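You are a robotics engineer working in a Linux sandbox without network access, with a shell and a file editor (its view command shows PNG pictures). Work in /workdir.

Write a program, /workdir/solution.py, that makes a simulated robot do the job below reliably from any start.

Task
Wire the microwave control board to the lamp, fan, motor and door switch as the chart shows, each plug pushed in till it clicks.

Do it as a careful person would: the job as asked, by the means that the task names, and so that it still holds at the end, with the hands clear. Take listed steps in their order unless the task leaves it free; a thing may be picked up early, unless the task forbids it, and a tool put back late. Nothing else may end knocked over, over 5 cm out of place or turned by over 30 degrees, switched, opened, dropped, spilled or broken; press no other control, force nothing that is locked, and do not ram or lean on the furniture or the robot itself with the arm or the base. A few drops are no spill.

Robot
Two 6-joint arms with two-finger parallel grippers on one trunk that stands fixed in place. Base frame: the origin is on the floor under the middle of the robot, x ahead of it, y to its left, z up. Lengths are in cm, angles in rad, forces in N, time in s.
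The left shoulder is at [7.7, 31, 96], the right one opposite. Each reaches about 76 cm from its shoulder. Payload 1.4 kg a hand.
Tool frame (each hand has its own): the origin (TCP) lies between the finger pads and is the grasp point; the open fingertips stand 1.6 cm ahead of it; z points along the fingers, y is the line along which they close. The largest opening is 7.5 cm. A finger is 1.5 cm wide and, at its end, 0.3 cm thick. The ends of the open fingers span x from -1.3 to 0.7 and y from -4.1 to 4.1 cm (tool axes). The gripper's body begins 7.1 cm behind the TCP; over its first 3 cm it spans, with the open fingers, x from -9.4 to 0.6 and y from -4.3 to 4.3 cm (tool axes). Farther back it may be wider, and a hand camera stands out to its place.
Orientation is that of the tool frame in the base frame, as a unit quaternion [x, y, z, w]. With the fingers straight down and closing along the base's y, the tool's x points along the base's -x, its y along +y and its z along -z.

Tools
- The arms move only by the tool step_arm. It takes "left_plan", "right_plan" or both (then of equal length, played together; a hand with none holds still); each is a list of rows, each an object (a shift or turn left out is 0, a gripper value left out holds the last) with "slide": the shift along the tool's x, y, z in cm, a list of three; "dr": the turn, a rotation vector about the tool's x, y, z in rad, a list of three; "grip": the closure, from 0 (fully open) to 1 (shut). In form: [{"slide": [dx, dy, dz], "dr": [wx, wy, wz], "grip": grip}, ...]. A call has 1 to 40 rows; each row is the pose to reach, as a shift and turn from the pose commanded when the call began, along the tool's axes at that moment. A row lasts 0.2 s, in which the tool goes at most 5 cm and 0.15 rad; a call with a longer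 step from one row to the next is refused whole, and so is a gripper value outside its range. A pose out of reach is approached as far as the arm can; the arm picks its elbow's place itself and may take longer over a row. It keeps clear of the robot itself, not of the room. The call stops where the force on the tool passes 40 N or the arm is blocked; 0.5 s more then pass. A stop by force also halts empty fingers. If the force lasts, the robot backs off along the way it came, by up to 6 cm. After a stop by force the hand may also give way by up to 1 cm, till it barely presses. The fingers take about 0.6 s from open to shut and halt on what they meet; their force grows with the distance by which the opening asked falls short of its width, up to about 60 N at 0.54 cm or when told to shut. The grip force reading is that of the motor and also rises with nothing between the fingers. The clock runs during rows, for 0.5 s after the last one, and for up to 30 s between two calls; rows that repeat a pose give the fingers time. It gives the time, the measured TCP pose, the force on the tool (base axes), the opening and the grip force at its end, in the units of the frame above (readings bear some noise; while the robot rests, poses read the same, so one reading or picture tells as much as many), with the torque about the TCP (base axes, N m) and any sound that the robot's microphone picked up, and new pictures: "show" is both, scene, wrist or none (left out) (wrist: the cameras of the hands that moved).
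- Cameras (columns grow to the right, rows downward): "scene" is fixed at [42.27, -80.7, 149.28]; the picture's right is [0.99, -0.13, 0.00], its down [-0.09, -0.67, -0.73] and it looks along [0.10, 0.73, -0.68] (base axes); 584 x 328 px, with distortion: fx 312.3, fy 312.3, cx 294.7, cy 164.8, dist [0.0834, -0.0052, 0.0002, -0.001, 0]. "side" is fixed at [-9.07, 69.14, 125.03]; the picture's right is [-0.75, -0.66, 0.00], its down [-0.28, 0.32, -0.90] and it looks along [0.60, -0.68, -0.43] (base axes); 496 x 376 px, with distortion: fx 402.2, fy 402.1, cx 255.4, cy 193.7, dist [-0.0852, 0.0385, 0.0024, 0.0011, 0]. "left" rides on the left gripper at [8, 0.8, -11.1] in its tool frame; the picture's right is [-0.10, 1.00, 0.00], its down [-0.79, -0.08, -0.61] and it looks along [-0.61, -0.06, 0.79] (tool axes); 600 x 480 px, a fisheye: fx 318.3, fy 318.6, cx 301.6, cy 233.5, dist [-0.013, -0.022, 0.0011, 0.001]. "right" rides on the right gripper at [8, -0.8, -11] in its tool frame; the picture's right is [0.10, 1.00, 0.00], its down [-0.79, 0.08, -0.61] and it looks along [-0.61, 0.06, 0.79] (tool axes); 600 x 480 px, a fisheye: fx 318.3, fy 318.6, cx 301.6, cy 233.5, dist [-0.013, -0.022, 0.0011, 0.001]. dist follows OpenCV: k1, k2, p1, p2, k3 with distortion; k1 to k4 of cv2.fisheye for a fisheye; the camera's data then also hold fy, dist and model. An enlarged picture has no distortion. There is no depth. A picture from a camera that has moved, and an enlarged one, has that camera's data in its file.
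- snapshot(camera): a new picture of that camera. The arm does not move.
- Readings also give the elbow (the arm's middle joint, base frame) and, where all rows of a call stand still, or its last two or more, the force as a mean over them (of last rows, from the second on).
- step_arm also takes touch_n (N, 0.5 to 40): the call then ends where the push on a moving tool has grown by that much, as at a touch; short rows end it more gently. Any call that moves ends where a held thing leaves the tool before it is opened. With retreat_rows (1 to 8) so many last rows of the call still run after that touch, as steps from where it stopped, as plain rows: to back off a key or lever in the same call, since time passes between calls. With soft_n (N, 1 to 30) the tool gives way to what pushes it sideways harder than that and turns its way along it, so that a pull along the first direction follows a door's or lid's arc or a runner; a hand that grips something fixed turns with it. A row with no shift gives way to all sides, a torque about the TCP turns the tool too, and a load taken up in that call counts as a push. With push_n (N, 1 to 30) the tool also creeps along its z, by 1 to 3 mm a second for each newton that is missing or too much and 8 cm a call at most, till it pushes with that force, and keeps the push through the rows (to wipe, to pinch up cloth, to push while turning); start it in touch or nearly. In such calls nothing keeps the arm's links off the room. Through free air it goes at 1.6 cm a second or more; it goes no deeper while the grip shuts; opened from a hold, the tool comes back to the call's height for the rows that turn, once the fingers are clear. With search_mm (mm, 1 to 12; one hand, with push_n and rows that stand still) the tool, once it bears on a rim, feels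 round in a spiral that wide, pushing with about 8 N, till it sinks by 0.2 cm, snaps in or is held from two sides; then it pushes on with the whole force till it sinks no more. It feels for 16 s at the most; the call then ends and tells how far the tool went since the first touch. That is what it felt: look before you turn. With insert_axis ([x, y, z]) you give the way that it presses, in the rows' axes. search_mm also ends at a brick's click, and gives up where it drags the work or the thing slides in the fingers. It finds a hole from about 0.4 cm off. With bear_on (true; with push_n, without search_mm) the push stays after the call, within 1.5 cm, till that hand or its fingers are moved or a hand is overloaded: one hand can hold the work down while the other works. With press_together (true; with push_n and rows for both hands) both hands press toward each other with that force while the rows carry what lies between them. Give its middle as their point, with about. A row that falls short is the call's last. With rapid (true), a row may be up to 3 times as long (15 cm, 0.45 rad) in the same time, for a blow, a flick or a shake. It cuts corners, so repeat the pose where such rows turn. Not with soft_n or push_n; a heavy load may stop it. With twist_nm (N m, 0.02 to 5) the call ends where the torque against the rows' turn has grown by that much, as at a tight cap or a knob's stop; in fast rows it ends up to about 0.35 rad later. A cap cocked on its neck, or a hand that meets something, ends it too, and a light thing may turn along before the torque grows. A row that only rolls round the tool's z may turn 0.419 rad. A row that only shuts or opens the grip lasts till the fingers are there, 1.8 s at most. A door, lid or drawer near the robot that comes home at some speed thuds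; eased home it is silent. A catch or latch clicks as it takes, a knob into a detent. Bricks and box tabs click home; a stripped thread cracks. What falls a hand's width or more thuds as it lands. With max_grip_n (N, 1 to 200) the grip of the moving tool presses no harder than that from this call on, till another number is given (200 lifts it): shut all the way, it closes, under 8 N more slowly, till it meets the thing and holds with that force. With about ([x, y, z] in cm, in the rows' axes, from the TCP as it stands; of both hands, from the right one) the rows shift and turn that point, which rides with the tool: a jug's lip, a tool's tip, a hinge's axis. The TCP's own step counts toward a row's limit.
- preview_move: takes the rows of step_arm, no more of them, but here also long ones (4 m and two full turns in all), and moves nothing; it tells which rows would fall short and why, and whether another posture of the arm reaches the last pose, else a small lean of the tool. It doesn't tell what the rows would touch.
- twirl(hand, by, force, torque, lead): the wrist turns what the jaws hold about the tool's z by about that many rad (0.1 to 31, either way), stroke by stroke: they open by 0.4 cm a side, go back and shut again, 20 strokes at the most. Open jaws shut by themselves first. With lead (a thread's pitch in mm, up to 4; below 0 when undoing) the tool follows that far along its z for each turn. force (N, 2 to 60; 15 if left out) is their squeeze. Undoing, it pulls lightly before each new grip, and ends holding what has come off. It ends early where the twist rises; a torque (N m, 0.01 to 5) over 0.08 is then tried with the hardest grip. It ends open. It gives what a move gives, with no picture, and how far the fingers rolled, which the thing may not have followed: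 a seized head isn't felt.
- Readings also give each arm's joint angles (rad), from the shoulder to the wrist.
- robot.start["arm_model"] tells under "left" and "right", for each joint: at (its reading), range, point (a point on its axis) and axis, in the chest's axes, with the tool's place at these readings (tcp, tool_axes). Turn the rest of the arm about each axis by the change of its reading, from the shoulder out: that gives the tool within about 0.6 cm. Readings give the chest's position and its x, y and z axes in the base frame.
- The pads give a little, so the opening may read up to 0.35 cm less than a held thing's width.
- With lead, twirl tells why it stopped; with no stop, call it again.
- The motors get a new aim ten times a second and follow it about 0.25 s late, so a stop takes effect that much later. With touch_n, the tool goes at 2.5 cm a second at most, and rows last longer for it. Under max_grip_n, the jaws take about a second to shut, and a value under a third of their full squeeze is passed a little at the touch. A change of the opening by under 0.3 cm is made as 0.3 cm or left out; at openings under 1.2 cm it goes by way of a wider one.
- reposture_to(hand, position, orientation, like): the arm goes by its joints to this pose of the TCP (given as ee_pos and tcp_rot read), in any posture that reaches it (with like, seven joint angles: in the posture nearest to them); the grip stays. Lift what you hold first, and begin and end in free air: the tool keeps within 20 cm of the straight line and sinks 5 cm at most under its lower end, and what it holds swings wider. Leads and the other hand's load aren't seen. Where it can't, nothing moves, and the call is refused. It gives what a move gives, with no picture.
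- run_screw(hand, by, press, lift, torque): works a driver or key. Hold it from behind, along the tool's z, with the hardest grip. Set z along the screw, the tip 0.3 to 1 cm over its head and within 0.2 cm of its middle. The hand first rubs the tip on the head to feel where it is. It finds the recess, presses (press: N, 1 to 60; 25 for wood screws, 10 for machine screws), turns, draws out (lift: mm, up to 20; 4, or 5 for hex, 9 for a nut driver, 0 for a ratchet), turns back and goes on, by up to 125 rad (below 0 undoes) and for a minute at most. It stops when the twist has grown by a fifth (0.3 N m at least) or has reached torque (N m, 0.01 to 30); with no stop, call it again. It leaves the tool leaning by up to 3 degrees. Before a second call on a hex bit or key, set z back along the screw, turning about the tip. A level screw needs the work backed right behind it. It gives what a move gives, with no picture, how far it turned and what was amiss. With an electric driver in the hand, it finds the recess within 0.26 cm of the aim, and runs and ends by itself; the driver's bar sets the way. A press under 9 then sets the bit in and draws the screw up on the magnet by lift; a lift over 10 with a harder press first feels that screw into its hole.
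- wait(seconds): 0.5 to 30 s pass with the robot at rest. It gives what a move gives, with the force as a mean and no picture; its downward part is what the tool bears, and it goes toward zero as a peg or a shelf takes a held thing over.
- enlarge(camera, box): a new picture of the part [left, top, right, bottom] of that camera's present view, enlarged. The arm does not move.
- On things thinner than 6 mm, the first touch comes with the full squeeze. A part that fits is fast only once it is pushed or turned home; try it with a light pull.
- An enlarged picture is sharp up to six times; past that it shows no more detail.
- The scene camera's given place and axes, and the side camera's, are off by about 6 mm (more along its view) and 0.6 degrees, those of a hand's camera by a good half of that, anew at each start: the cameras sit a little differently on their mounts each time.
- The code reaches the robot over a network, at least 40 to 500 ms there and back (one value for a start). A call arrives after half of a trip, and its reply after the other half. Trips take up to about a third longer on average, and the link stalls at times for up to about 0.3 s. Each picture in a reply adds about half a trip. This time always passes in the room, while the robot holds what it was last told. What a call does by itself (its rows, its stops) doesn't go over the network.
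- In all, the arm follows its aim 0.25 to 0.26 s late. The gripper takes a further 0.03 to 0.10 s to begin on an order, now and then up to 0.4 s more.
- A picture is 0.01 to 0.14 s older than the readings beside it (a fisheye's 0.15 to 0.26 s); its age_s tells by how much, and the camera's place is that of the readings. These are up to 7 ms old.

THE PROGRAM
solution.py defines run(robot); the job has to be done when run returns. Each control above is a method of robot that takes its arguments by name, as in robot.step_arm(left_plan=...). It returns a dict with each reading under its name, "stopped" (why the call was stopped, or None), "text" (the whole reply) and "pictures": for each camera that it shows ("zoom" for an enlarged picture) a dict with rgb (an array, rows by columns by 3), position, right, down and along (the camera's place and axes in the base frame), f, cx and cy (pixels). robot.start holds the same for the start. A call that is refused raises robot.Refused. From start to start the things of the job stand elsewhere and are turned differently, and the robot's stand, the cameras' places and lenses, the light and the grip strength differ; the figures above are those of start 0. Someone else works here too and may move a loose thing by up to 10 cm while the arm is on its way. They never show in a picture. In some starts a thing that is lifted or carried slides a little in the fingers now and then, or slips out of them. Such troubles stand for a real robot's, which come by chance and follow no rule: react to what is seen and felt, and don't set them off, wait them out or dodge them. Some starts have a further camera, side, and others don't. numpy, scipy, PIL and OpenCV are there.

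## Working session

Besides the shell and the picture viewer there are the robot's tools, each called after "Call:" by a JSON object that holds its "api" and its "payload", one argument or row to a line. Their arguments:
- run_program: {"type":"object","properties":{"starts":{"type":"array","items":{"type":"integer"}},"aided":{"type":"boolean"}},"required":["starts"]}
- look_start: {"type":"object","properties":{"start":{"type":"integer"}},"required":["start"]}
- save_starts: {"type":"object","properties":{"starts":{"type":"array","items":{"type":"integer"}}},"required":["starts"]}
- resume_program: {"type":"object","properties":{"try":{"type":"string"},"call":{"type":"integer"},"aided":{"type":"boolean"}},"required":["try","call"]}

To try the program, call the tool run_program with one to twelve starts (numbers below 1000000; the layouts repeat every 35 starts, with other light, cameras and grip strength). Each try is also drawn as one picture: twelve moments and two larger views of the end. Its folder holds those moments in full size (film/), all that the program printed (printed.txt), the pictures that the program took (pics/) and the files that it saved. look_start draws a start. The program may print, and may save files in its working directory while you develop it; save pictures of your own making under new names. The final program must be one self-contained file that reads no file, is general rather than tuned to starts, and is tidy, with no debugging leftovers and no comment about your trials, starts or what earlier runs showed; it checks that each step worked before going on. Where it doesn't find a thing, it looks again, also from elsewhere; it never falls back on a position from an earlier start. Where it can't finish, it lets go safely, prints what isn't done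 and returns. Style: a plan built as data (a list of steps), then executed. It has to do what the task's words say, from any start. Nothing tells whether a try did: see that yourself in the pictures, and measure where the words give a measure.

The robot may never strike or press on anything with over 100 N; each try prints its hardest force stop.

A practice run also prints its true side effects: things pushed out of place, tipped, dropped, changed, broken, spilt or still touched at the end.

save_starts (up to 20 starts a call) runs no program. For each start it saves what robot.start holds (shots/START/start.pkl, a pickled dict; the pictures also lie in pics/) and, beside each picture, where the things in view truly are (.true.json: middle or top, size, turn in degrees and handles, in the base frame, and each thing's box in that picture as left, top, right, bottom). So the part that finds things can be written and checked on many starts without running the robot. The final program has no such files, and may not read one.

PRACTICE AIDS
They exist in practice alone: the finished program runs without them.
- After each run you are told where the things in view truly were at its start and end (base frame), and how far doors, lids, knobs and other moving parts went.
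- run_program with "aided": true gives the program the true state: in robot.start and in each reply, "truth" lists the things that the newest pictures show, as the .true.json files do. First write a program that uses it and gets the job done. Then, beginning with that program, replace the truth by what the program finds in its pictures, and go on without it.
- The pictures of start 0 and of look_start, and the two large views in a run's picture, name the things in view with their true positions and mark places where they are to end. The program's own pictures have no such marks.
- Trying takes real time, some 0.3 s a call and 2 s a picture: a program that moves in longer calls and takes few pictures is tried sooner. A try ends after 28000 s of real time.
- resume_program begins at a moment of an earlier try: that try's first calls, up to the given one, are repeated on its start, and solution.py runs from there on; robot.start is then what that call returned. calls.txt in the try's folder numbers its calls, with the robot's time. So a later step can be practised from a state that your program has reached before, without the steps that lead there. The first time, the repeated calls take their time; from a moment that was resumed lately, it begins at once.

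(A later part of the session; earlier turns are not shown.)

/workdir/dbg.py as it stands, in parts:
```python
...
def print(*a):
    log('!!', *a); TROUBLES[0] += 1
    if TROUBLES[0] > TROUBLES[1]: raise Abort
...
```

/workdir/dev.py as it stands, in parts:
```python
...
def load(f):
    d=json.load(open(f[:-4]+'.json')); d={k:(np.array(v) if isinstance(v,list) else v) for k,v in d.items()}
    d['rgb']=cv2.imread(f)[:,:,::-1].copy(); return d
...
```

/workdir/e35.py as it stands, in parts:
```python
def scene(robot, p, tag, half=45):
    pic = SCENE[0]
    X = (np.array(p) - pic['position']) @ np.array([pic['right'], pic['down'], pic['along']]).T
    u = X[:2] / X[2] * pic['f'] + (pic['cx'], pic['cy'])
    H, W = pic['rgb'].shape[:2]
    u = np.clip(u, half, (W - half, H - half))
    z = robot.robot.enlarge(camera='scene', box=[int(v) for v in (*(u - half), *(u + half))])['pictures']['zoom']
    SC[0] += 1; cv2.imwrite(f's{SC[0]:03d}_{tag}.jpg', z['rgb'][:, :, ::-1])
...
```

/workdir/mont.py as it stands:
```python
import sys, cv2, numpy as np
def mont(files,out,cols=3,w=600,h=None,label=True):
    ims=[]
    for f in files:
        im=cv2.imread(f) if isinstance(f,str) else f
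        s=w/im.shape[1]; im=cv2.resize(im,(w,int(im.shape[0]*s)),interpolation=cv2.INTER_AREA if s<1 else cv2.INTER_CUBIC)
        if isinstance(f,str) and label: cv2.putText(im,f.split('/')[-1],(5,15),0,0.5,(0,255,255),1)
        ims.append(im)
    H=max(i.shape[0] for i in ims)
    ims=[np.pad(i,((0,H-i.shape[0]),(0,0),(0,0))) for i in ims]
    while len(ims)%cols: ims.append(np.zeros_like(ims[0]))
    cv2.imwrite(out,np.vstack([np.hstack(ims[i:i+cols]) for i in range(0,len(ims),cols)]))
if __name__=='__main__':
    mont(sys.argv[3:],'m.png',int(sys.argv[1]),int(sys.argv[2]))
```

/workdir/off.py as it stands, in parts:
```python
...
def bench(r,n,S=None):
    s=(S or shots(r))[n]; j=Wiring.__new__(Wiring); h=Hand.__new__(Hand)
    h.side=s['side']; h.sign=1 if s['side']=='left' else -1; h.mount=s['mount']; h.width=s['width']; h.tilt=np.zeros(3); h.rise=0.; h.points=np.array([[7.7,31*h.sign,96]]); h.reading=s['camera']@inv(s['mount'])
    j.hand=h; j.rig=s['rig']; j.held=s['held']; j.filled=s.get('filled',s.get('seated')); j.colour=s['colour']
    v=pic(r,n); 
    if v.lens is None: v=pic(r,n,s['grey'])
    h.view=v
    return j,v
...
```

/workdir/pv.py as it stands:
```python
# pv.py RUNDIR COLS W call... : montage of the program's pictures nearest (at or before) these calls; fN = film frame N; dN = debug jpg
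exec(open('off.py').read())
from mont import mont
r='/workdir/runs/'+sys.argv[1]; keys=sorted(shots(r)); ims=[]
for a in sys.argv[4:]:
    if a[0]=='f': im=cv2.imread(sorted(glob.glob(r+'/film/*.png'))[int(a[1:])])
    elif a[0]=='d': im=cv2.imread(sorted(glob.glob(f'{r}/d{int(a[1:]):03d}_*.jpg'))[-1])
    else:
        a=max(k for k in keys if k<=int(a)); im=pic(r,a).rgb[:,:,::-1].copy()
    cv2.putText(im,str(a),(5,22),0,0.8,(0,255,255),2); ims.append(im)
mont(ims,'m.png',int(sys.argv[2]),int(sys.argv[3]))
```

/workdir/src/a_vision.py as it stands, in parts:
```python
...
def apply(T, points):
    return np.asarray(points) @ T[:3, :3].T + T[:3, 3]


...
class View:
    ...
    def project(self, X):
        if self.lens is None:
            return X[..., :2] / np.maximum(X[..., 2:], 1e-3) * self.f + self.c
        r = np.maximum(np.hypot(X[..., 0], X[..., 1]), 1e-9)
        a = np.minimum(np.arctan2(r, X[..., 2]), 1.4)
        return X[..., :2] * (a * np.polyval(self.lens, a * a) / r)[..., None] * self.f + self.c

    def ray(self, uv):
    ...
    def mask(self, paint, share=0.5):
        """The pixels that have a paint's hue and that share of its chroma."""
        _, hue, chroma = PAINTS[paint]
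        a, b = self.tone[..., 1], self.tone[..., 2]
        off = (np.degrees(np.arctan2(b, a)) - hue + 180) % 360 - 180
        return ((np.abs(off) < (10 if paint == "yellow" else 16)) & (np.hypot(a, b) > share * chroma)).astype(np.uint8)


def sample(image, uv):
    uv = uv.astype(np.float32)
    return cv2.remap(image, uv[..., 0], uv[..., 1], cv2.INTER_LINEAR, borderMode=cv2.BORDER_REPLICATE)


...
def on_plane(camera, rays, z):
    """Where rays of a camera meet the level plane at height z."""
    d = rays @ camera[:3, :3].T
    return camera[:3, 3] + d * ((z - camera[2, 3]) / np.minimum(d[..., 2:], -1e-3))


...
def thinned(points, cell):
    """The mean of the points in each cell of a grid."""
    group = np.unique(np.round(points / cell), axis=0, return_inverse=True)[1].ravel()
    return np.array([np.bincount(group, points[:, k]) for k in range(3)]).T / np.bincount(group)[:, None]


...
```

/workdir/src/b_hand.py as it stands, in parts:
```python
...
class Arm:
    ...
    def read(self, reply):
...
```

View /workdir/m.png

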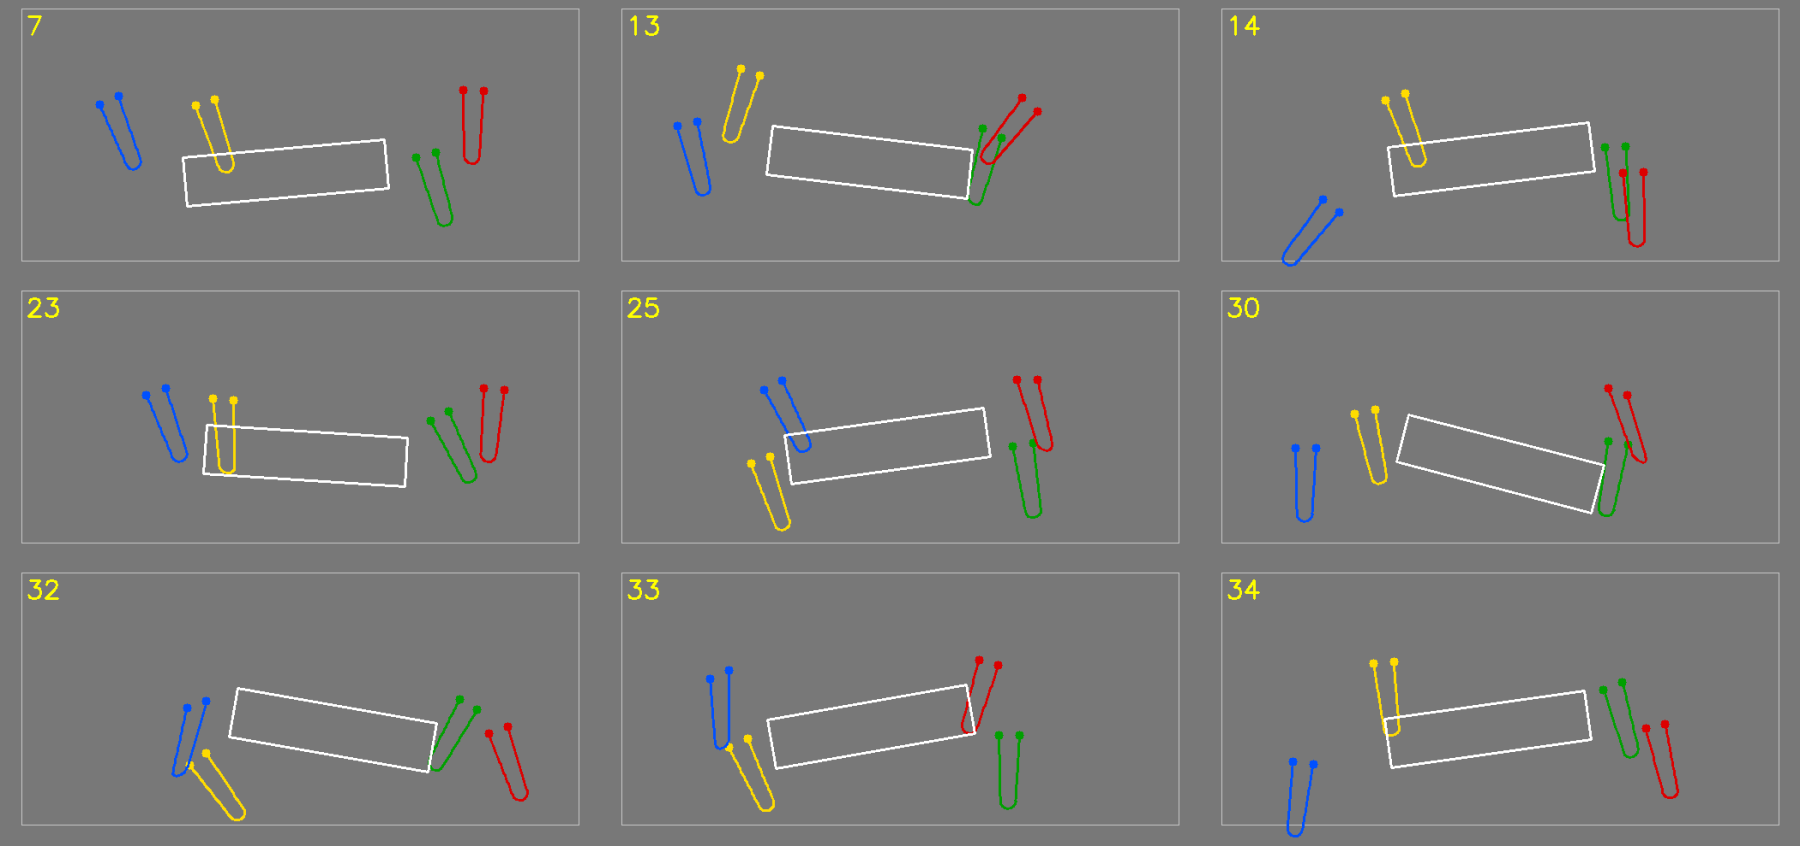

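```bash
cd /workdir; ls runs | tr '\n' ' '; for d in runs/033_start7 runs/033_start25 runs/034_start7; do echo "## $d"; grep -v '  rig' $d/log.txt | cut -c1-170 | head -70; done
```

```text
003_start0 004_start0 005_start0 006_start1 006_start13 006_start14 006_start24 006_start3 006_start32 007_start0 008_start0 009_start0 010_start0 011_start0 012_start0 013_start0 014_start0 015_start0 016_start0 017_start0 018_start0 019_start0 020_start0 021_start14 021_start28 021_start5 022_start11 022_start34 023_start0 023_start11 023_start13 023_start16 023_start19 023_start25 023_start28 023_start3 023_start5 023_start7 024_start13 024_start16 024_start25 024_start27 024_start3 024_start7 025_start38 025_start42 025_start45 025_start46 025_start48 025_start49 025_start51 025_start60 025_start62 025_start69 026_start48 027_start48 028_start38 029_start104 029_start73 029_start75 029_start76 029_start77 029_start83 029_start84 029_start85 029_start92 029_start94 029_start95 029_start97 030_start83 031_start83 032_start83 033_start14 033_start23 033_start25 033_start32 033_start33 033_start7 034_start13 034_start14 034_start16 034_start23 034_start24 034_start30 034_start32 034_start7 ## runs/033_start7
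   3 right mount [  8.04  -0.67 -11.09] [  8.08  -0.85 -11.32]
   7   found {'green': ('right', 11.792241022176666), 'red': ('right', 30.516861750942915)} {'right': 6.319010102008402} {'right': 0}
  11 left mount [  8.05   0.91 -11.12] [  8.07   0.78 -10.88]
  15   found {'green': ('right', 11.792241022176666), 'red': ('right', 30.516861750942915), 'yellow': ('left', 24.37031473792149), 'blue': ('left', 30.23017207974384)} {'
  17   free [] {} 0.0
  20   spot [68.94 19.29 74.66] 0.99 [69.57 19.44 74.57 -0.5   0.3  16.8 ]
  21   spot [67.62 23.77 74.66] 0.99 [68.07 24.06 74.55 -0.3   0.5  16.9 ]
  21 == yellow [(array([69.47, 19.47, 16.8 ]), array([-0.,  0.])), (array([67.96, 24.09, 16.9 ]), array([-0.,  1.]))]
  22   spot [69.8  41.83 74.66] 0.99 [70.25 42.18 74.66 -0.    0.4  20.9 ]
  22 == blue [(array([70.25, 42.19, 20.9 ]), array([0., 0.]))]
  23 END {} 32 cpu 5 17:35:47
## runs/033_start25
   3 right mount [  8.    -0.7  -11.11] [  7.99  -0.54 -11.26]
   7   found {'green': ('right', 7.975493500776741), 'red': ('right', 19.806076884612885)} {'right': 4.675186740924325} {'right': 0}
  11 left mount [  8.     0.87 -11.12] [  7.96   0.7  -10.56]
  15   found {'green': ('right', 7.975493500776741), 'red': ('right', 19.806076884612885), 'yellow': ('left', 8.876415490374024), 'blue': ('left', 23.34734165155922)} {'r
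  17   free ['blue'] {'blue': -4.3} 0.0
  23   slide -8.3 0.44 2.37 [-0.13 -0.1   2.22]
  24   haul [0. 0. 0.] [ 0.43 -0.08  0.85  1.1  -0.1  -0.5 ] [0.02 0.05 0.96] [-0.6  0.7 -4.5] 2.37
  25   haul [0.01 0.04 0.76] [ 0.41 -0.1   0.77  1.1   0.1  -0.3 ] [0.03 0.08 0.88] [ 1.   1.1 -6.7] 2.37
  26   haul [0.04 0.11 1.46] [ 0.5  -0.07  0.65  0.9   0.6  -0.6 ] [0.17 0.07 0.81] [  1.    0.4 -13.3] 2.37
  27   haul [0.17 0.17 2.11] [ 0.65 -0.03  0.47  0.8   1.3  -1.1 ] [0.38 0.07 0.71] [  3.   -1.2 -12.3] 2.37
  28   haul [0.47 0.23 2.67] [ 0.77 -0.09  0.09  0.5   2.7  -1.6 ] [0.64 0.18 0.42] [  1.4  -1.8 -13.3] 2.37
  29   haul [0.99 0.37 3.  ] [ 0.81 -0.05 -0.23  0.4   3.9  -2.  ] [0.81 0.18 0.14] [ -0.7  -2.8 -14.2] 2.37
  30   haul [1.63 0.52 3.11] [ 0.57 -0.02 -0.21  0.6   5.3  -1.9 ] [0.59 0.11 0.06] [ -1.9  -3.1 -14.2] 2.37
  31   haul [2.1  0.61 3.16] [ 0.22  1.67 -0.5  -0.4   6.3  -1.2 ] [ 0.67 -1.57 -0.44] [ -7.2   6.5 -10.4] 2.39
  32   haul [ 2.64 -0.64  2.8 ] [ 0.3   1.59 -0.09 -2.4   7.   -1.  ] [ 0.56 -1.52 -0.03] [-7.5  8.1 -9. ] 2.46
  33   haul [ 3.1  -1.86  2.78] [ 0.16  1.47 -0.08 -4.1   7.9  -0.5 ] [ 0.41 -1.42 -0.08] [-8.2 11.3 -9. ] 2.51
  34   haul [ 3.43 -2.99  2.71] [ 0.33  1.35  0.14 -6.1   8.9   0.1 ] [ 0.45 -1.31  0.2 ] [-10.6  13.5  -8.3] 2.6
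  35   haul [ 3.79 -4.03  2.87] [ 0.39  1.2   0.   -7.6   9.5   0.6 ] [ 0.54 -1.14  0.11] [-10.8  15.2  -7.3] 2.65
  36   haul [ 4.22 -4.94  2.96] [ 0.31  0.96  0.22 -9.4  10.2   1.3 ] [ 0.34 -0.94  0.29] [-10.2  17.2  -9.1] 2.74
  37   haul [ 4.5  -5.69  3.19] [ -0.04   1.78   0.3  -12.    11.2    2.1 ] [ 0.13 -1.79  0.17] [-11.   19.7  -8.1] 2.83
  38   haul [ 4.6  -7.13  3.32] [ -0.05   0.02   0.18 -11.5   10.9    1.9 ] [-0.11 -0.04  0.14] [-11.1  17.7  -9.2] 2.78
  39   haul [ 4.51 -7.16  3.43] [ -0.15   0.19   0.09 -11.9   11.1    2.6 ] [-0.14 -0.22  0.01] [-12.6  19.3 -11.9] 2.78
  40   haul [ 4.4  -7.33  3.43] [  0.04   0.48   0.64 -13.4   11.3    3.  ] [-0.15 -0.54  0.57] [-11.6  18.2 -10. ] 2.81
  41   haul [ 4.28 -7.77  3.89] [  0.    -0.88   0.23 -12.3   10.5    2.4 ] [-0.24  0.85  0.26] [-10.5  16.9 -10. ] 2.71
  42   haul [ 4.09 -7.09  4.09] [ -0.04  -0.88   0.21 -12.2   10.5    2.5 ] [-0.27  0.84  0.22] [-2.6 10.8 -9.6] 2.71
  43   haul [ 3.88 -6.43  4.27] [  0.46  -0.82   0.81 -11.8   10.5    2.2 ] [-0.06  0.78  0.97] [  2.7   7.7 -11.6] 2.74
  44   haul [ 3.83 -5.81  5.04] [  0.51  -0.8    0.87 -11.6   10.8    2.  ] [-0.04  0.76  1.05] [  4.8   5.8 -12.6] 2.74
  45   haul [ 3.8  -5.2   5.88] [  0.04  -0.74   0.28 -10.5   10.6    1.8 ] [-0.2   0.71  0.31] [  4.2   5.8 -13. ] 2.67
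  46   haul [ 3.64 -4.64  6.13] [ 0.24 -0.76 -0.16 -9.6  10.5   1.4 ] [ 0.16  0.8  -0.02] [  4.8   2.7 -13.2] 2.62
  47   haul [ 3.77 -4.    6.11] [ 0.08 -0.68 -0.13 -8.7  10.2   1.3 ] [ 0.02  0.7  -0.06] [  6.3   2.3 -13.3] 2.6
  48   haul [ 3.79 -3.44  6.05] [ 0.07 -0.63 -0.15 -7.7  10.    0.9 ] [ 0.02  0.65 -0.08] [  5.1   2.6 -12.4] 2.58
  49   haul [ 3.81 -2.92  5.99] [-0.44 -0.64 -1.12 -6.7   9.5   0.7 ] [-0.02  0.64 -1.2 ] [ 3.3 -0.3 -8.6] 2.51
  50   haul [ 3.79 -2.41  5.03] [-0.45 -0.56 -1.1  -6.1   9.1   0.7 ] [-0.03  0.56 -1.19] [ 2.9  0.3 -6.1] 2.48
  51   haul [ 3.77 -1.95  4.07] [-0.43 -0.46 -1.05 -5.4   8.7   0.6 ] [-0.02  0.46 -1.13] [ 0.7 -0.7 -2.8] 2.48
  52   haul [ 3.75 -1.58  3.17] [-0.49 -0.3  -0.96 -4.9   8.2   0.6 ] [-0.08  0.29 -1.08] [-0.3 -1.1  0.6] 2.46
  53   haul [ 3.69 -1.35  2.31] [-0.48 -0.27 -0.92 -4.5   7.9   0.8 ] [-0.09  0.26 -1.04] [-1.2 -0.9  2.4] 2.46
  54   haul [ 3.62 -1.13  1.47] [-0.47 -0.28 -0.89 -4.1   7.9   0.7 ] [-0.09  0.27 -1.  ] [-1.9 -0.3  6.9] 2.44
  60   free [] {'blue': -6.8} -8.6
  60   hoist blue [52.72 23.95 78.7 ] [-0.  -8.6 -0. ] to [48.  46.  39.9] 16.7
  63   lead 3.5 [52.01 24.13 78.7 ]
  66   lead 1.2 [51.99 24.13 78.7 ]
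  69   pinched -0.35 0.21 [-0.21 -0.19 -0.52] [-1.01  0.32  6.04]
  72   hoisted 11 [ 0.16  0.1  -0.11] [-7.74 -0.13 -0.91]
  74   landed 0.18 [ 0.57 -0.29 -0.01] [2.99 0.37 5.57]
  80   free [] {'blue': 4.9} -8.6
  86   slide 8.6 0.44 2.37 [-1.34  0.75  3.87]
  87   haul [0. 0. 0.] [ 0.47 -0.04  0.83  1.1   0.3  -0.8 ] [0.06 0.02 0.95] [-3.   3.3 -8.2] 2.39
  88   haul [0.05 0.02 0.76] [ 0.63 -0.03  0.72  1.    0.8  -1.2 ] [0.25 0.05 0.92] [-2.8  1.8 -9.2] 2.37
  89   haul [0.26 0.06 1.5 ] [ 0.85 -0.06  0.45  0.9   1.9  -1.5 ] [0.55 0.15 0.77] [ -2.    0.8 -11.2] 2.37
  90   haul [0.7  0.18 2.12] [ 0.71  0.03  0.09  0.5   3.   -1.8 ] [0.59 0.08 0.38] [ -3.1  -0.1 -12.4] 2.37
  91   haul [1.17 0.25 2.42] [ 0.52  0.06 -0.11  0.3   3.3  -1.8 ] [0.51 0.04 0.12] [ -4.4   1.1 -11.3] 2.37
  92   haul [1.59 0.28 2.52] [ 0.46  0.02  0.1   0.6   4.7  -1.8 ] [0.37 0.04 0.28] [ -4.9   1.9 -11.3] 2.37
  93   haul [1.89 0.31 2.75] [-0.   -1.73  0.55  1.5   3.6  -1.3 ] [-0.58  1.62  0.59] [  5.   -8.5 -14.9] 2.37
  94   haul [1.42 1.6  3.22] [ 0.22 -1.51  1.09  2.6   3.4  -1.5 ] [-0.56  1.36  1.16] [  7.5 -10.1 -19.5] 2.39
  95   haul [0.97 2.69 4.15] [ 0.04 -0.51  0.54  2.9   3.8  -1.2 ] [-0.29  0.43  0.53] [  9.2 -11.4 -19.3] 2.39
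  96   haul [0.74 3.03 4.58] [ 0.07  0.44  0.05  2.1   4.4  -1.  ] [ 0.13 -0.42  0.05] [  8.5 -11.  -17. ] 2.39
  97   haul [0.84 2.69 4.62] [-0.    0.25 -0.16  2.2   4.7  -0.5 ] [ 0.11 -0.23 -0.16] [  7.6  -8.2 -16.5] 2.39
  98   haul [0.93 2.51 4.49] [ 0.11  0.36 -0.23  2.3   5.1  -0.3 ] [ 0.27 -0.3  -0.18] [  6.7  -5.5 -16. ] 2.39
  99   haul [1.15 2.27 4.35] [ 0.04  0.17 -0.2   2.5   5.5   0.  ] [ 0.15 -0.13 -0.17] [  8.4  -7.1 -17.6] 2.39
 100   haul [1.27 2.17 4.22] [-0.05  0.12 -0.8   1.6   5.1   0.3 ] [ 0.31 -0.03 -0.75] [  6.7  -7.8 -15.2] 2.37
 101   haul [1.52 2.14 3.62] [-0.    0.11 -0.71  1.6   5.    0.3 ] [ 0.31 -0.02 -0.65] [  4.3  -7.  -14.5] 2.37
 102   haul [1.77 2.12 3.1 ] [-0.01  0.12 -0.66  1.6   4.8   0.2 ] [ 0.29 -0.04 -0.61] [  1.   -6.9 -13.4] 2.37
 103   haul [2.   2.08 2.61] [-0.25  0.09 -1.09  1.1   4.6   1.2 ] [ 0.25 -0.03 -1.09] [ 0.3 -7.7 -7.2] 2.39
 104   haul [2.2  2.06 1.74] [ 0.43  0.08 -0.43  1.2   5.6   1.3 ] [ 0.58  0.04 -0.2 ] [-1.4 -7.4 -4.6] 2.39
 111   spot [51.55 30.68 74.66] 0.98 [52.17 31.02 74.7   1.1  -0.5  20.7 ]
 112   spot [50.01 35.33 74.66] 0.97 [50.46 35.54 74.64  1.3  -0.6  20.8 ]
 112 == yellow [(array([52.2 , 31.01, 20.7 ]), array([ 1., -1.])), (array([50.45, 35.54, 20.8 ]), array([ 1., -1.]))]
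 113   spot [62.51 40.51 74.66] 0.99 [ 62.54  40.21  74.92   1.4   -0.2  -36.3 ]
 114   spot [63.99 34.45 74.66] 0.98 [ 64.26  34.16  74.89   0.7   -0.1  -29.2 ]
 114 == blue [(array([ 62.79,  40.25, -36.3 ]), array([1., 0.])), (array([ 64.5 ,  34.16, -29.2 ]), array([1., 0.]))]
## runs/034_start7
   3 right mount [  8.04  -0.67 -11.09] [  8.08  -0.85 -11.32]
   7   found {'green': ('right', 11.838363891277831), 'red': ('right', 30.508326170318405)} {'right': 6.2986356419153005} {'right': 0}
  11 left mount [  8.05   0.91 -11.12] [  8.07   0.78 -10.88]
  16   found {'green': ('right', 11.838363891277831), 'red': ('right', 30.508326170318405), 'yellow': ('left', 24.24878911803338), 'blue': ('left', 29.64027449597772)} {'
  19   free ['yellow'] {'yellow': -10.3} 0.0
  25   slide -14.3 0.44 2.38 [-0.68 -0.97  2.38]
  26   haul [0. 0. 0.] [ 1.1  0.3 -0.3] [-0.    0.08  0.93] [-1.1 -1.  -3.9] 2.38
  27   haul [-0.    0.15  1.86] [ 1.   0.3 -0.4] [-0.    0.08  0.8 ] [  1.7   1.2 -11.7] 2.38
  28   haul [-0.    0.3   3.46] [ 1.   0.1 -0.4] [-0.01  0.03  0.76] [  1.9  -0.1 -11.5] 2.38
  29   haul [-0.03  0.35  4.99] [ 1.8  1.2 -1.3] [0.37 0.06 1.66] [  0.8   1.1 -14.2] 2.38
  30   haul [0.72 0.48 8.31] [ 1.5  1.7 -1.4] [0.4  0.09 1.41] [  1.6   0.1 -16.7] 2.38
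  31   haul [ 1.52  0.66 11.12] [ 0.8  0.8 -1.1] [0.18 0.01 0.87] [  1.5  -1.  -16.4] 2.38
  32   haul [ 1.88  0.69 12.86] [ 0.7  0.5 -0.8] [ 0.01 -0.06  0.66] [ -1.   -0.9 -17.5] 2.38
  33   haul [ 1.9   0.57 14.18] [-1.1  0.5 -0.1] [-0.09 -2.06 -0.14] [ -3.2   8.1 -13.5] 2.41
  34   haul [ 1.72 -3.56 13.9 ] [-1.5  1.  -0.6] [ 0.28 -1.71 -0.15] [ -2.5  11.1 -12.5] 2.41
  35   haul [ 2.28 -6.98 13.6 ] [-1.5  1.2 -0.7] [ 0.33 -1.56 -0.16] [ -2.1  12.4 -11.8] 2.41
  36 **  step_arm stopped in row 3 (left hand): the arm was blocked; the commanded pose is now the measured one 
  41 !! yellow harness: the load doesn't follow
  47   free ['yellow'] {'yellow': -10.7} -0.7
  53   slide -14.5 0.44 2.38 [-0.79  0.61  1.95]
  54   haul [0. 0. 0.] [ 1.2  0.2 -0.3] [-0.01  0.02  0.92] [ 1.1  0.6 -4.6] 2.38
  55   haul [-0.01  0.03  1.85] [ 1.   0.3 -0.3] [-0.02  0.02  0.76] [ 1.7  0.2 -9.3] 2.38
  56   haul [-0.04  0.06  3.37] [ 1.8  1.3 -1.6] [0.41 0.03 1.67] [  1.4   0.8 -13.5] 2.38
  57   haul [0.79 0.13 6.71] [ 1.5  1.7 -1.8] [0.53 0.11 1.47] [  0.4   1.4 -14.6] 2.38
  58   haul [1.85 0.36 9.66] [ 1.   1.4 -1.2] [0.16 0.04 0.9 ] [  0.8   0.1 -15.4] 2.38
  59   haul [ 2.18  0.45 11.46] [ 1.   0.8 -0.9] [-0.03 -0.03  0.69] [  1.5  -1.  -15.8] 2.38
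  60   haul [ 2.12  0.4  12.85] [-1.7  0.7 -0.4] [ 0.22 -2.09 -0.13] [ -3.7   8.9 -11.6] 2.41
  61   haul [ 2.57 -3.78 12.59] [-1.7  1.2 -0.7] [ 0.36 -1.82 -0.2 ] [ -3.9  11.1 -11.5] 2.41
  62   haul [ 3.3  -7.42 12.19] [-1.6  1.3 -0.8] [ 0.42 -1.51 -0.22] [-5.6 13.2 -9.3] 2.45
  63 **  step_arm stopped in row 3 (left hand): the arm was blocked; the commanded pose is now the measured one 
  68 !! yellow harness: the load doesn't follow
  74   free ['yellow'] {'yellow': -11.4} -2.1
  80   slide -14.2 0.44 2.38 [0.56 0.67 3.42]
  81   haul [0. 0. 0.] [ 1.2  0.1 -0.6] [ 0.01 -0.15  0.94] [ 1.5  0.9 -6.2] 2.38
  82   haul [ 0.02 -0.31  1.88] [ 0.8  0.4 -0.5] [ 0.02 -0.09  0.76] [  0.    1.6 -10.4] 2.38
  83   haul [ 0.06 -0.5   3.39] [ 1.   1.9 -1.8] [0.66 0.08 1.65] [  0.    2.  -13.2] 2.38
  84   haul [ 1.38 -0.34  6.7 ] [ 0.9  2.1 -2. ] [0.65 0.06 1.35] [  0.4   1.6 -15.3] 2.38
  85   haul [ 2.67 -0.23  9.4 ] [ 0.5  1.2 -1.2] [ 0.21 -0.06  0.89] [ -1.3   0.6 -14.6] 2.38
  86   haul [ 3.09 -0.36 11.19] [ 0.5  0.9 -1. ] [ 0.03 -0.11  0.7 ] [  0.    1.1 -15.4] 2.38
  87   haul [ 3.14 -0.59 12.6 ] [-2.4  1.  -0.4] [ 0.37 -2.1  -0.33] [ -4.7  10.3 -11.6] 2.41
  88   haul [ 3.87 -4.8  11.94] [-2.3  1.2 -0.5] [ 0.47 -1.84 -0.35] [ -6.7  15.3 -10.4] 2.41
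  89 **  step_arm stopped in row 3 (left hand): the arm was blocked; the commanded pose is now the measured one 
  94 !! yellow harness: the load doesn't follow
 100   free ['yellow'] {'yellow': -12.0} -3.0
 106   slide -14.3 0.44 2.38 [0.12 0.26 3.36]
 107   haul [0. 0. 0.] [ 1.   0.1 -0.8] [ 0.02 -0.1   0.97] [  0.1   2.3 -10.1] 2.38
 108   haul [ 0.04 -0.21  1.94] [ 0.8  0.8 -1.3] [0.25 0.06 0.87] [ -2.9   3.1 -10.7] 2.38
 109   haul [ 0.53 -0.09  3.68] [ 0.8  0.8 -1.4] [0.23 0.05 0.82] [ -0.6   1.5 -12.6] 2.38
 110   haul [0.99 0.   5.32] [ 0.7  0.6 -1.4] [0.2  0.02 0.81] [ -1.2   2.2 -14.1] 2.38
 111   haul [1.38 0.04 6.94] [ 0.6  0.7 -1.5] [ 0.16 -0.    0.77] [ -1.8   1.  -14.7] 2.38
 112   haul [1.7  0.03 8.48] [ 1.   1.2 -1.5] [ 0.06 -0.08  0.93] [  0.6   2.7 -15.9] 2.38
 113   haul [ 1.82 -0.13 10.33] [ 0.8  0.9 -1.3] [ 0.   -0.08  0.77] [ -1.3   1.6 -15.6] 2.38
 114   haul [ 1.82 -0.29 11.86] [-2.1  1.  -0.6] [ 0.63 -2.03 -0.24] [ -6.3  10.6 -10.9] 2.41
 115   haul [ 3.08 -4.34 11.37] [-2.2  1.3 -0.9] [ 0.77 -1.73 -0.33] [-6.9 13.3 -9.8] 2.41
 116   haul [ 4.61 -7.8  10.7 ] [-1.8  1.1 -0.9] [ 0.63 -1.3  -0.64] [ -9.1  15.2 -13.4] 2.41
 117   haul [  5.87 -10.39   9.41] [-1.1  1.  -1.3] [ 0.53 -0.77 -0.72] [ -7.9  13.5 -13.6] 2.41
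 118 **  step_arm stopped in row 3 (left hand): the arm was blocked; the commanded pose is now the measured one 
 123 !! yellow harness: the load doesn't follow
 125   free [] {'yellow': -12.0} -4.7
 125   hoist yellow [52.46 19.2  39.3 ] [-0.  -8.6 -0. ] to [34.  44.  46.9] 16.5 plugs to [50.43 49.08]
 128   lead 3.5 [52.53 19.08 39.3 ]
 132   lead 1.2 [52.46 19.18 39.3 ]
 136   pinched -0.75 0.2 [-0.08 -0.08 -0.45] [-1.73 -0.29  7.36]
 140   landed 0.2 [0.2  0.08 0.04] [ 0.28 -0.64  2.5 ]
 145   free [] {'yellow': 11.0} -5.0
 151   slide 5.0 0.44 2.38 [-0.33 -0.8   3.11]
 152   haul [0. 0. 0.] [ 1.2  0.4 -0.4] [0.13 0.   0.97] [ -1.4   0.7 -10. ] 2.38
 153   haul [0.27 0.   1.95] [ 1.   0.8 -0.6] [0.19 0.12 0.85] [ -1.    2.3 -12.3] 2.38
 154   haul [0.66 0.24 3.65] [ 1.1  0.8 -0.8] [0.16 0.1  0.82] [ -1.3   1.  -12.8] 2.38
 155   haul [0.99 0.45 5.3 ] [ 0.9  0.8 -0.8] [0.13 0.08 0.73] [ -1.3   1.7 -13.5] 2.38
```

```bash
cd /workdir; grep -v '  rig' runs/034_start23/log.txt | cut -c1-190; ls runs/034_start23 runs/034_start23/pics | tr '\n' ' '
```

```text
   3 right mount [  8.1   -0.74 -11.11] [  7.92  -0.7  -11.01]
   7   found {'green': ('right', 14.248166373851234), 'red': ('right', 25.38425937928299)} {'right': 2.4074148900101022} {'right': 0}
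  11 left mount [  8.1    0.89 -11.09] [  8.06   0.78 -10.99]
  16   found {'green': ('right', 14.248166373851234), 'red': ('right', 25.38425937928299), 'yellow': ('left', 15.049087260941157), 'blue': ('left', 21.610686983449966)} {'right': 2.407414890
  20   hoist yellow [  48.84   19.54 -106.3 ] [ 1.3 -8.5 17.2] to [  34.    40.  -106.8] 18.5 plugs to [51.2 40. ]
  23   lead 3.5 [  49.43   19.18 -106.3 ]
  25   lead 1.2 [  49.4    19.18 -106.3 ]
  29   pinched -0.75 0.0 [-0.11  0.18 -0.27] [0.01 0.29 7.76]
  32   landed 0.0 [-0.06 -0.13  0.1 ] [ 0.39 -0.53  1.73]
  38   spot [64.88 19.66 74.66] 0.99 [65.1  19.75 74.77  0.9   1.2  -6.9 ]
  38 == yellow [(array([65.22, 19.71, -6.8 ]), array([1., 1.]))]
  39   spot [67.48 30.56 74.66] 0.99 [67.51 30.86 75.08  0.8   1.1  18.7 ]
  40   spot [65.75 35.11 74.66] 0.97 [65.98 35.39 75.    0.5   1.1  18.6 ]
  40 == blue [(array([67.97, 30.82, 18.8 ]), array([1., 1.])), (array([66.33, 35.4 , 18.6 ]), array([1., 1.]))]
  48 END {} 98 cpu 6 17:50:05
runs/034_start23: calls.txt film film.png log.txt pics printed.txt s001_hang.jpg shots.pkl solution.py  runs/034_start23/pics: 000_left.json 000_left.png 000_right.json 000_right.png 000_scene.json 000_scene.png 000_side.json 000_side.png 002_right.json 002_right.png 003_zoom.json 003_zoom.png 006_right.json 006_right.png 009_right.json 009_right.png 013_left.json 013_left.png 014_zoom.json 014_zoom.png 016_left.json 016_left.png 019_left.json 019_left.png 020_zoom.json 020_zoom.png 022_left.json 022_left.png 023_zoom.json 023_zoom.png 024_zoom.json 024_zoom.png 029_zoom.json 029_zoom.png 032_zoom.json 032_zoom.png 038_left.json 038_left.png 041_zoom.json 041_zoom.png 050_left.json 050_left.png 051_zoom.json 051_zoom.png 052_zoom.json 052_zoom.png 053_zoom.json 053_zoom.png 056_left.json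 056_left.png 060_right.json 060_right.png 062_right.json 062_right.png 
```

```bash
cd /workdir; python3 pv.py 034_start23 3 600 18 19 20 23 25 29
```

```text
(no output)
```

View /workdir/m.png

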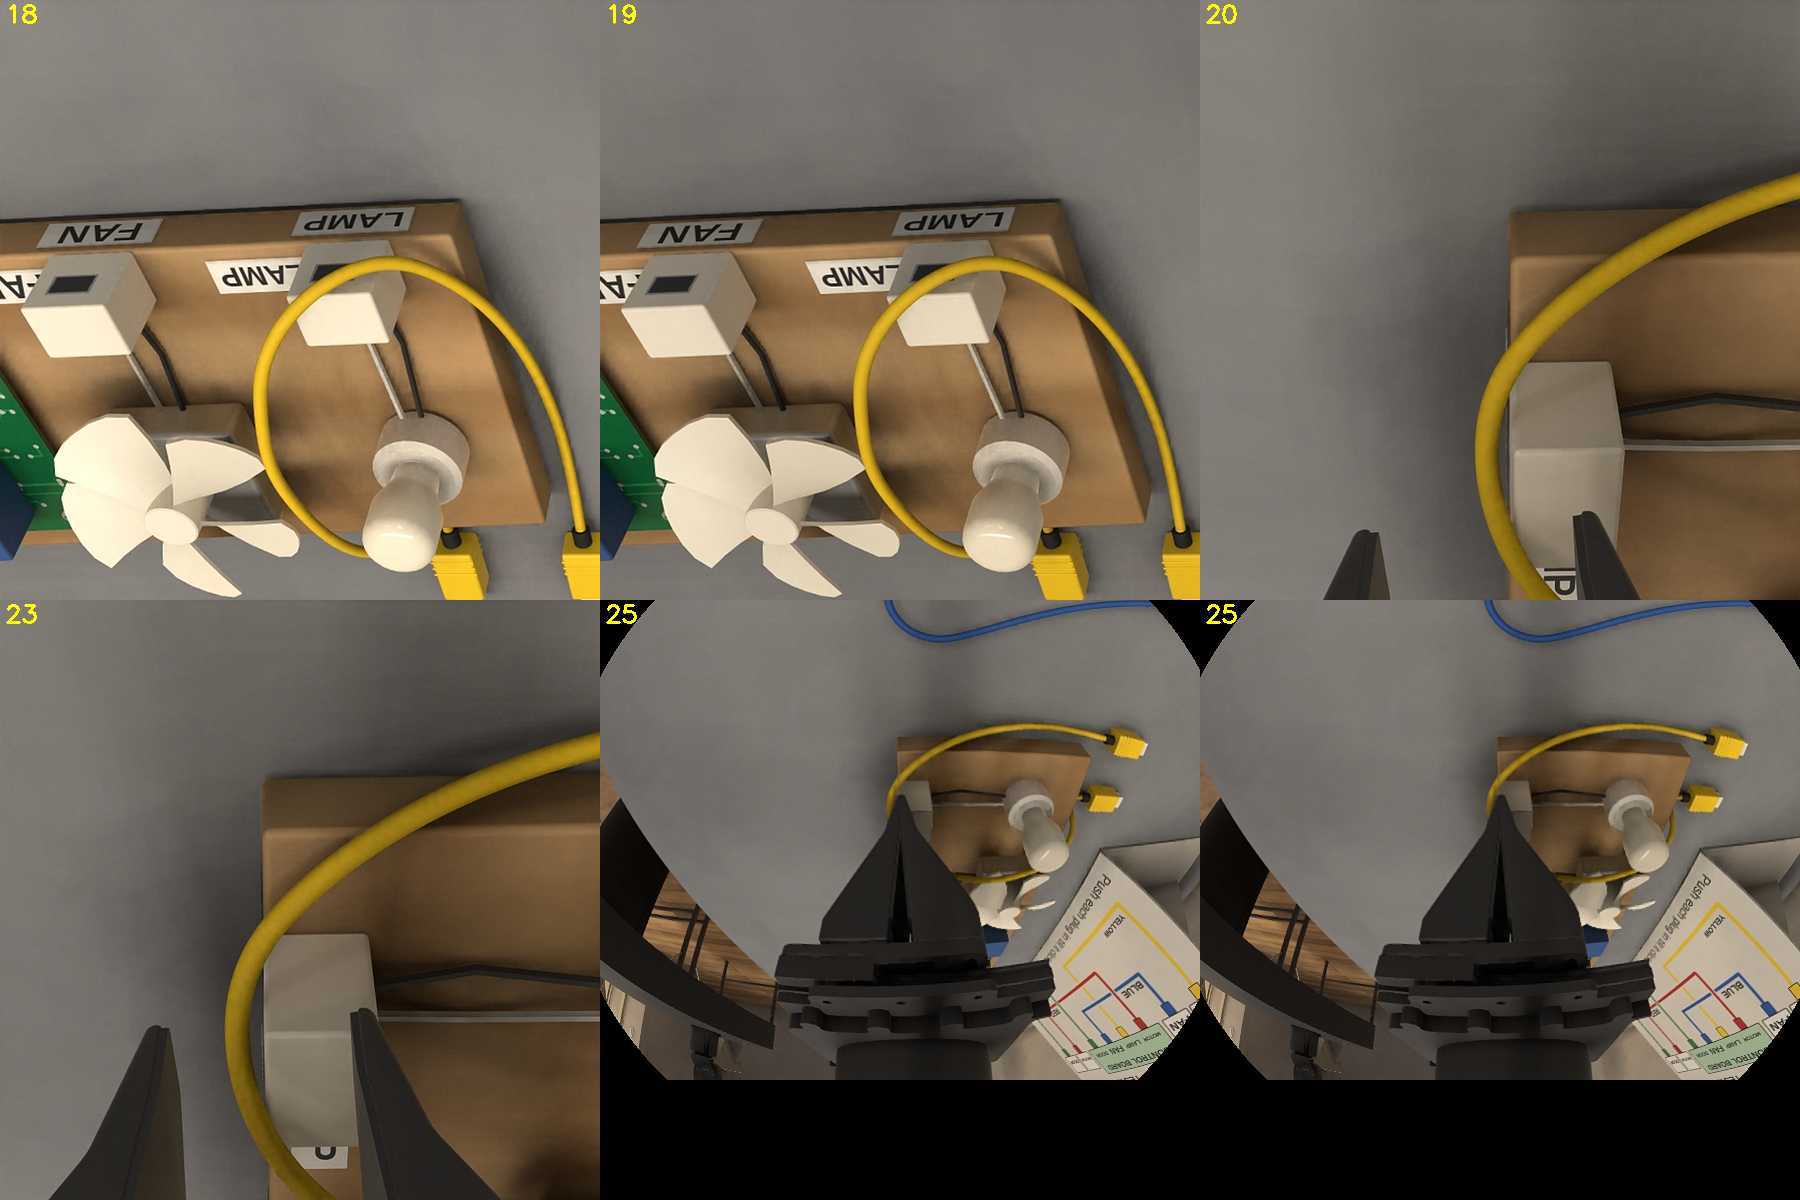

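```bash
cd /workdir; cat > t11.py <<'E'
exec(open('off.py').read())
r='/workdir/runs/034_start23'
(ja,va),(jb,vb),(jc,vc)=bench(r,18),bench(r,25),bench(r,23)
rig=jb.rig
v,u=np.nonzero(va.mask('yellow'))
uv=thinned(np.c_[u,v,0*u].astype(float),40)[:,:2]
dist=cv2.distanceTransform(1-vb.mask('yellow',0.4),cv2.DIST_L2,3)
dc=cv2.distanceTransform(1-vc.mask('yellow',0.4),cv2.DIST_L2,3)
for p in uv:
    hs=np.arange(0,8,0.1); P=np.array([on_plane(ja.hand.camera,va.ray(p),74+h) for h in hs])
    d=sample(dist,vb.project(apply(inv(jb.hand.camera),P))[None])[0]
    e=sample(dc,vc.project(apply(inv(jc.hand.camera),P))[None])[0]
    print(p.round(),apply(inv(rig),P[d.argmin()]),hs[d<=d.min()+.3][[0,-1]],round(d.min(),1),'|',hs[e<=e.min()+.3][[0,-1]],round(e.min()))
E
python3 t11.py; python3 - <<'E'
import json,glob
for f in glob.glob('/workdir/shots/23/pics/*scene.true.json'):
    for t in json.load(open(f))['things']:
        if 'yellow' in t['name']: print(t)
E
```

```text
[ 20. 398.] [1.08 6.91 0.  ] [0. 0.] 0.1 | [7.9 7.9] 0
[ 26. 407.] [1.47 6.91 0.  ] [0.  0.1] 0.9 | [7.9 7.9] 13
[257. 368.] [-4.17 18.5   5.8 ] [5.7 5.9] 26.3 | [7.9 7.9] 0
[256. 400.] [-3.68 18.46  6.6 ] [6.5 6.6] 11.4 | [7.9 7.9] 38
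[258. 435.] [-2.85 18.29  7.1 ] [7.1 7.5] 0.0 | [7.9 7.9] 104
[298. 298.] [-6.19 20.35  5.5 ] [5.5 5.7] 13.5 | [6.2 6.6] 0
[284. 322.] [-5.64 19.82  5.8 ] [5.7 5.9] 28.3 | [7.  7.4] 0
[268. 357.] [-4.51 18.94  5.8 ] [5.7 5.8] 33.5 | [7.9 7.9] 0
[265. 400.] [-3.73 18.74  6.7 ] [6.7 6.8] 13.1 | [7.9 7.9] 45
[266. 442.] [-2.83 18.61  7.4 ] [7.4 7.8] 0.0 | [7.9 7.9] 120
[279. 481.] [-1.53 18.5   7.6 ] [7.6 7.9] 0.0 | [7.9 7.9] 204
[293. 507.] [-0.38 18.47  7.5 ] [7.5 7.9] 0.0 | [7.7 7.9] 251
[322. 285.] [-6.61 21.2   5.6 ] [5.6 5.6] 0.3 | [5.6 6.1] 0
[305. 305.] [-6.18 20.61  5.8 ] [5.8 6. ] 14.1 | [6.5 6.9] 0
[300. 500.] [-1.02 19.    7.9 ] [7.9 7.9] 0.9 | [7.9 7.9] 254
[315. 524.] [ 0.25 18.91  7.6 ] [7.6 7.9] 0.0 | [7.9 7.9] 256
[334. 543.] [ 8.53 14.95  0.  ] [0.  7.9] 0.0 | [7.9 7.9] 261
[372. 259.] [-5.67 21.75  3.1 ] [2.9 4.2] 0.0 | [1.6 3.5] 0
[358. 270.] [-6.23 21.8   4.4 ] [4.4 5. ] 0.0 | [3.8 4.9] 0
[342. 539.] [ 8.32 15.29  0.  ] [0.  0.8] 0.0 | [0. 0.] 265
[353. 549.] [ 7.29 16.4   1.6 ] [1.5 2.6] 0.0 | [0. 0.] 256
[397. 258.] [-4.11 21.54  0.8 ] [0.6 3.2] 0.0 | [0.  1.4] 0
[402. 266.] [-4.36 21.92  1.6 ] [1.4 3.7] 0.0 | [0.  2.1] 0
[440. 277.] [-2.83 22.36  0.  ] [0.  1.7] 0.0 | [0. 0.] 18
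[447. 531.] [ 5.23 20.7   3.  ] [2.6 3.6] 3.5 | [0. 0.] 122
[447. 563.] [ 9.83 18.83  0.  ] [0.  7.7] 0.0 | [0. 0.] 140
[450. 589.] [11.32 18.55  0.  ] [0.  5.1] 0.0 | [0. 0.] 150
[470. 292.] [-2.29 23.15  0.1 ] [0.  1.3] 4.1 | [0. 0.] 42
[488. 312.] [-1.53 23.52  0.1 ] [0. 1.] 5.1 | [0.  0.1] 46
[468. 536.] [ 3.68 22.16  4.9 ] [4.4 5.2] 3.9 | [0. 0.] 94
[472. 561.] [ 7.4  20.85  2.4 ] [2.3 5.9] 0.0 | [0. 0.] 102
[472. 590.] [ 8.98 20.42  2.3 ] [2.2 6.6] 0.0 | [0. 0.] 117
[509. 331.] [-0.84 24.03  0.2 ] [0.  2.4] 8.4 | [0.  0.2] 59
[527. 358.] [-1.18 24.95  2.1 ] [2. 4.] 7.5 | [1.7 2.1] 61
[537. 385.] [-2.87 26.12  5.5 ] [4.2 6.1] 3.0 | [3.8 4. ] 52
[542. 376.] [-1.68 25.73  3.6 ] [3.4 5. ] 9.0 | [3.2 3.3] 71
[549. 401.] [-3.14 26.66  6.6 ] [5.8 7.1] 2.7 | [5.1 5.5] 57
[562. 440.] [-0.49 26.26  5.2 ] [5.1 7.9] 0.0 | [7.8 7.9] 34
[571. 480.] [ 1.97 25.9   4.3 ] [4.2 6. ] 0.0 | [7.9 7.9] 30
[575. 519.] [ 4.38 25.41  3.6 ] [3.5 5.5] 0.0 | [7.9 7.9] 13
[572. 560.] [10.01 23.63  0.  ] [0.  5.4] 0.0 | [6.1 7.9] 0
[575. 589.] [11.63 23.41  0.  ] [0.  6.2] 0.0 | [5.2 7.2] 0
[581. 500.] [ 1.93 26.33  5.3 ] [5.2 6.7] 0.0 | [7.9 7.9] 41
[587. 527.] [ 2.92 26.35  5.5 ] [5.4 7. ] 0.0 | [7.9 7.9] 39
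[590. 562.] [ 8.7  24.79  1.4 ] [1.2 7.5] 0.0 | [7.9 7.9] 23
[590. 590.] [10.55 24.34  1.1 ] [0.8 7.9] 0.0 | [7.9 7.9] 2
{'name': 'yellow harness lead', 'centre': [55.4, 17.5, 76.9], 'corners': [[62.2, 15.8, 74.6], [62.6, 20.6, 74.6], [49.3, 19.4, 77.3], [49.6, 16.1, 79.2]], 'top_z': 79.6, 'box': [232, 173, 279, 183]}
{'name': 'yellow harness plug', 'centre': [64.7, 20.4, 74.6], 'size': [1.5, 1.3, 3.2], 'yaw': -95.0, 'tilt': 90, 'foot_top_z': [74.0, 75.3], 'box': [278, 178, 289, 184]}
{'name': 'yellow harness plug', 'centre': [64.3, 15.6, 74.6], 'size': [1.5, 1.3, 3.2], 'yaw': -95.0, 'tilt': 90, 'foot_top_z': [74.0, 75.3], 'box': [284, 182, 294, 188]}
```

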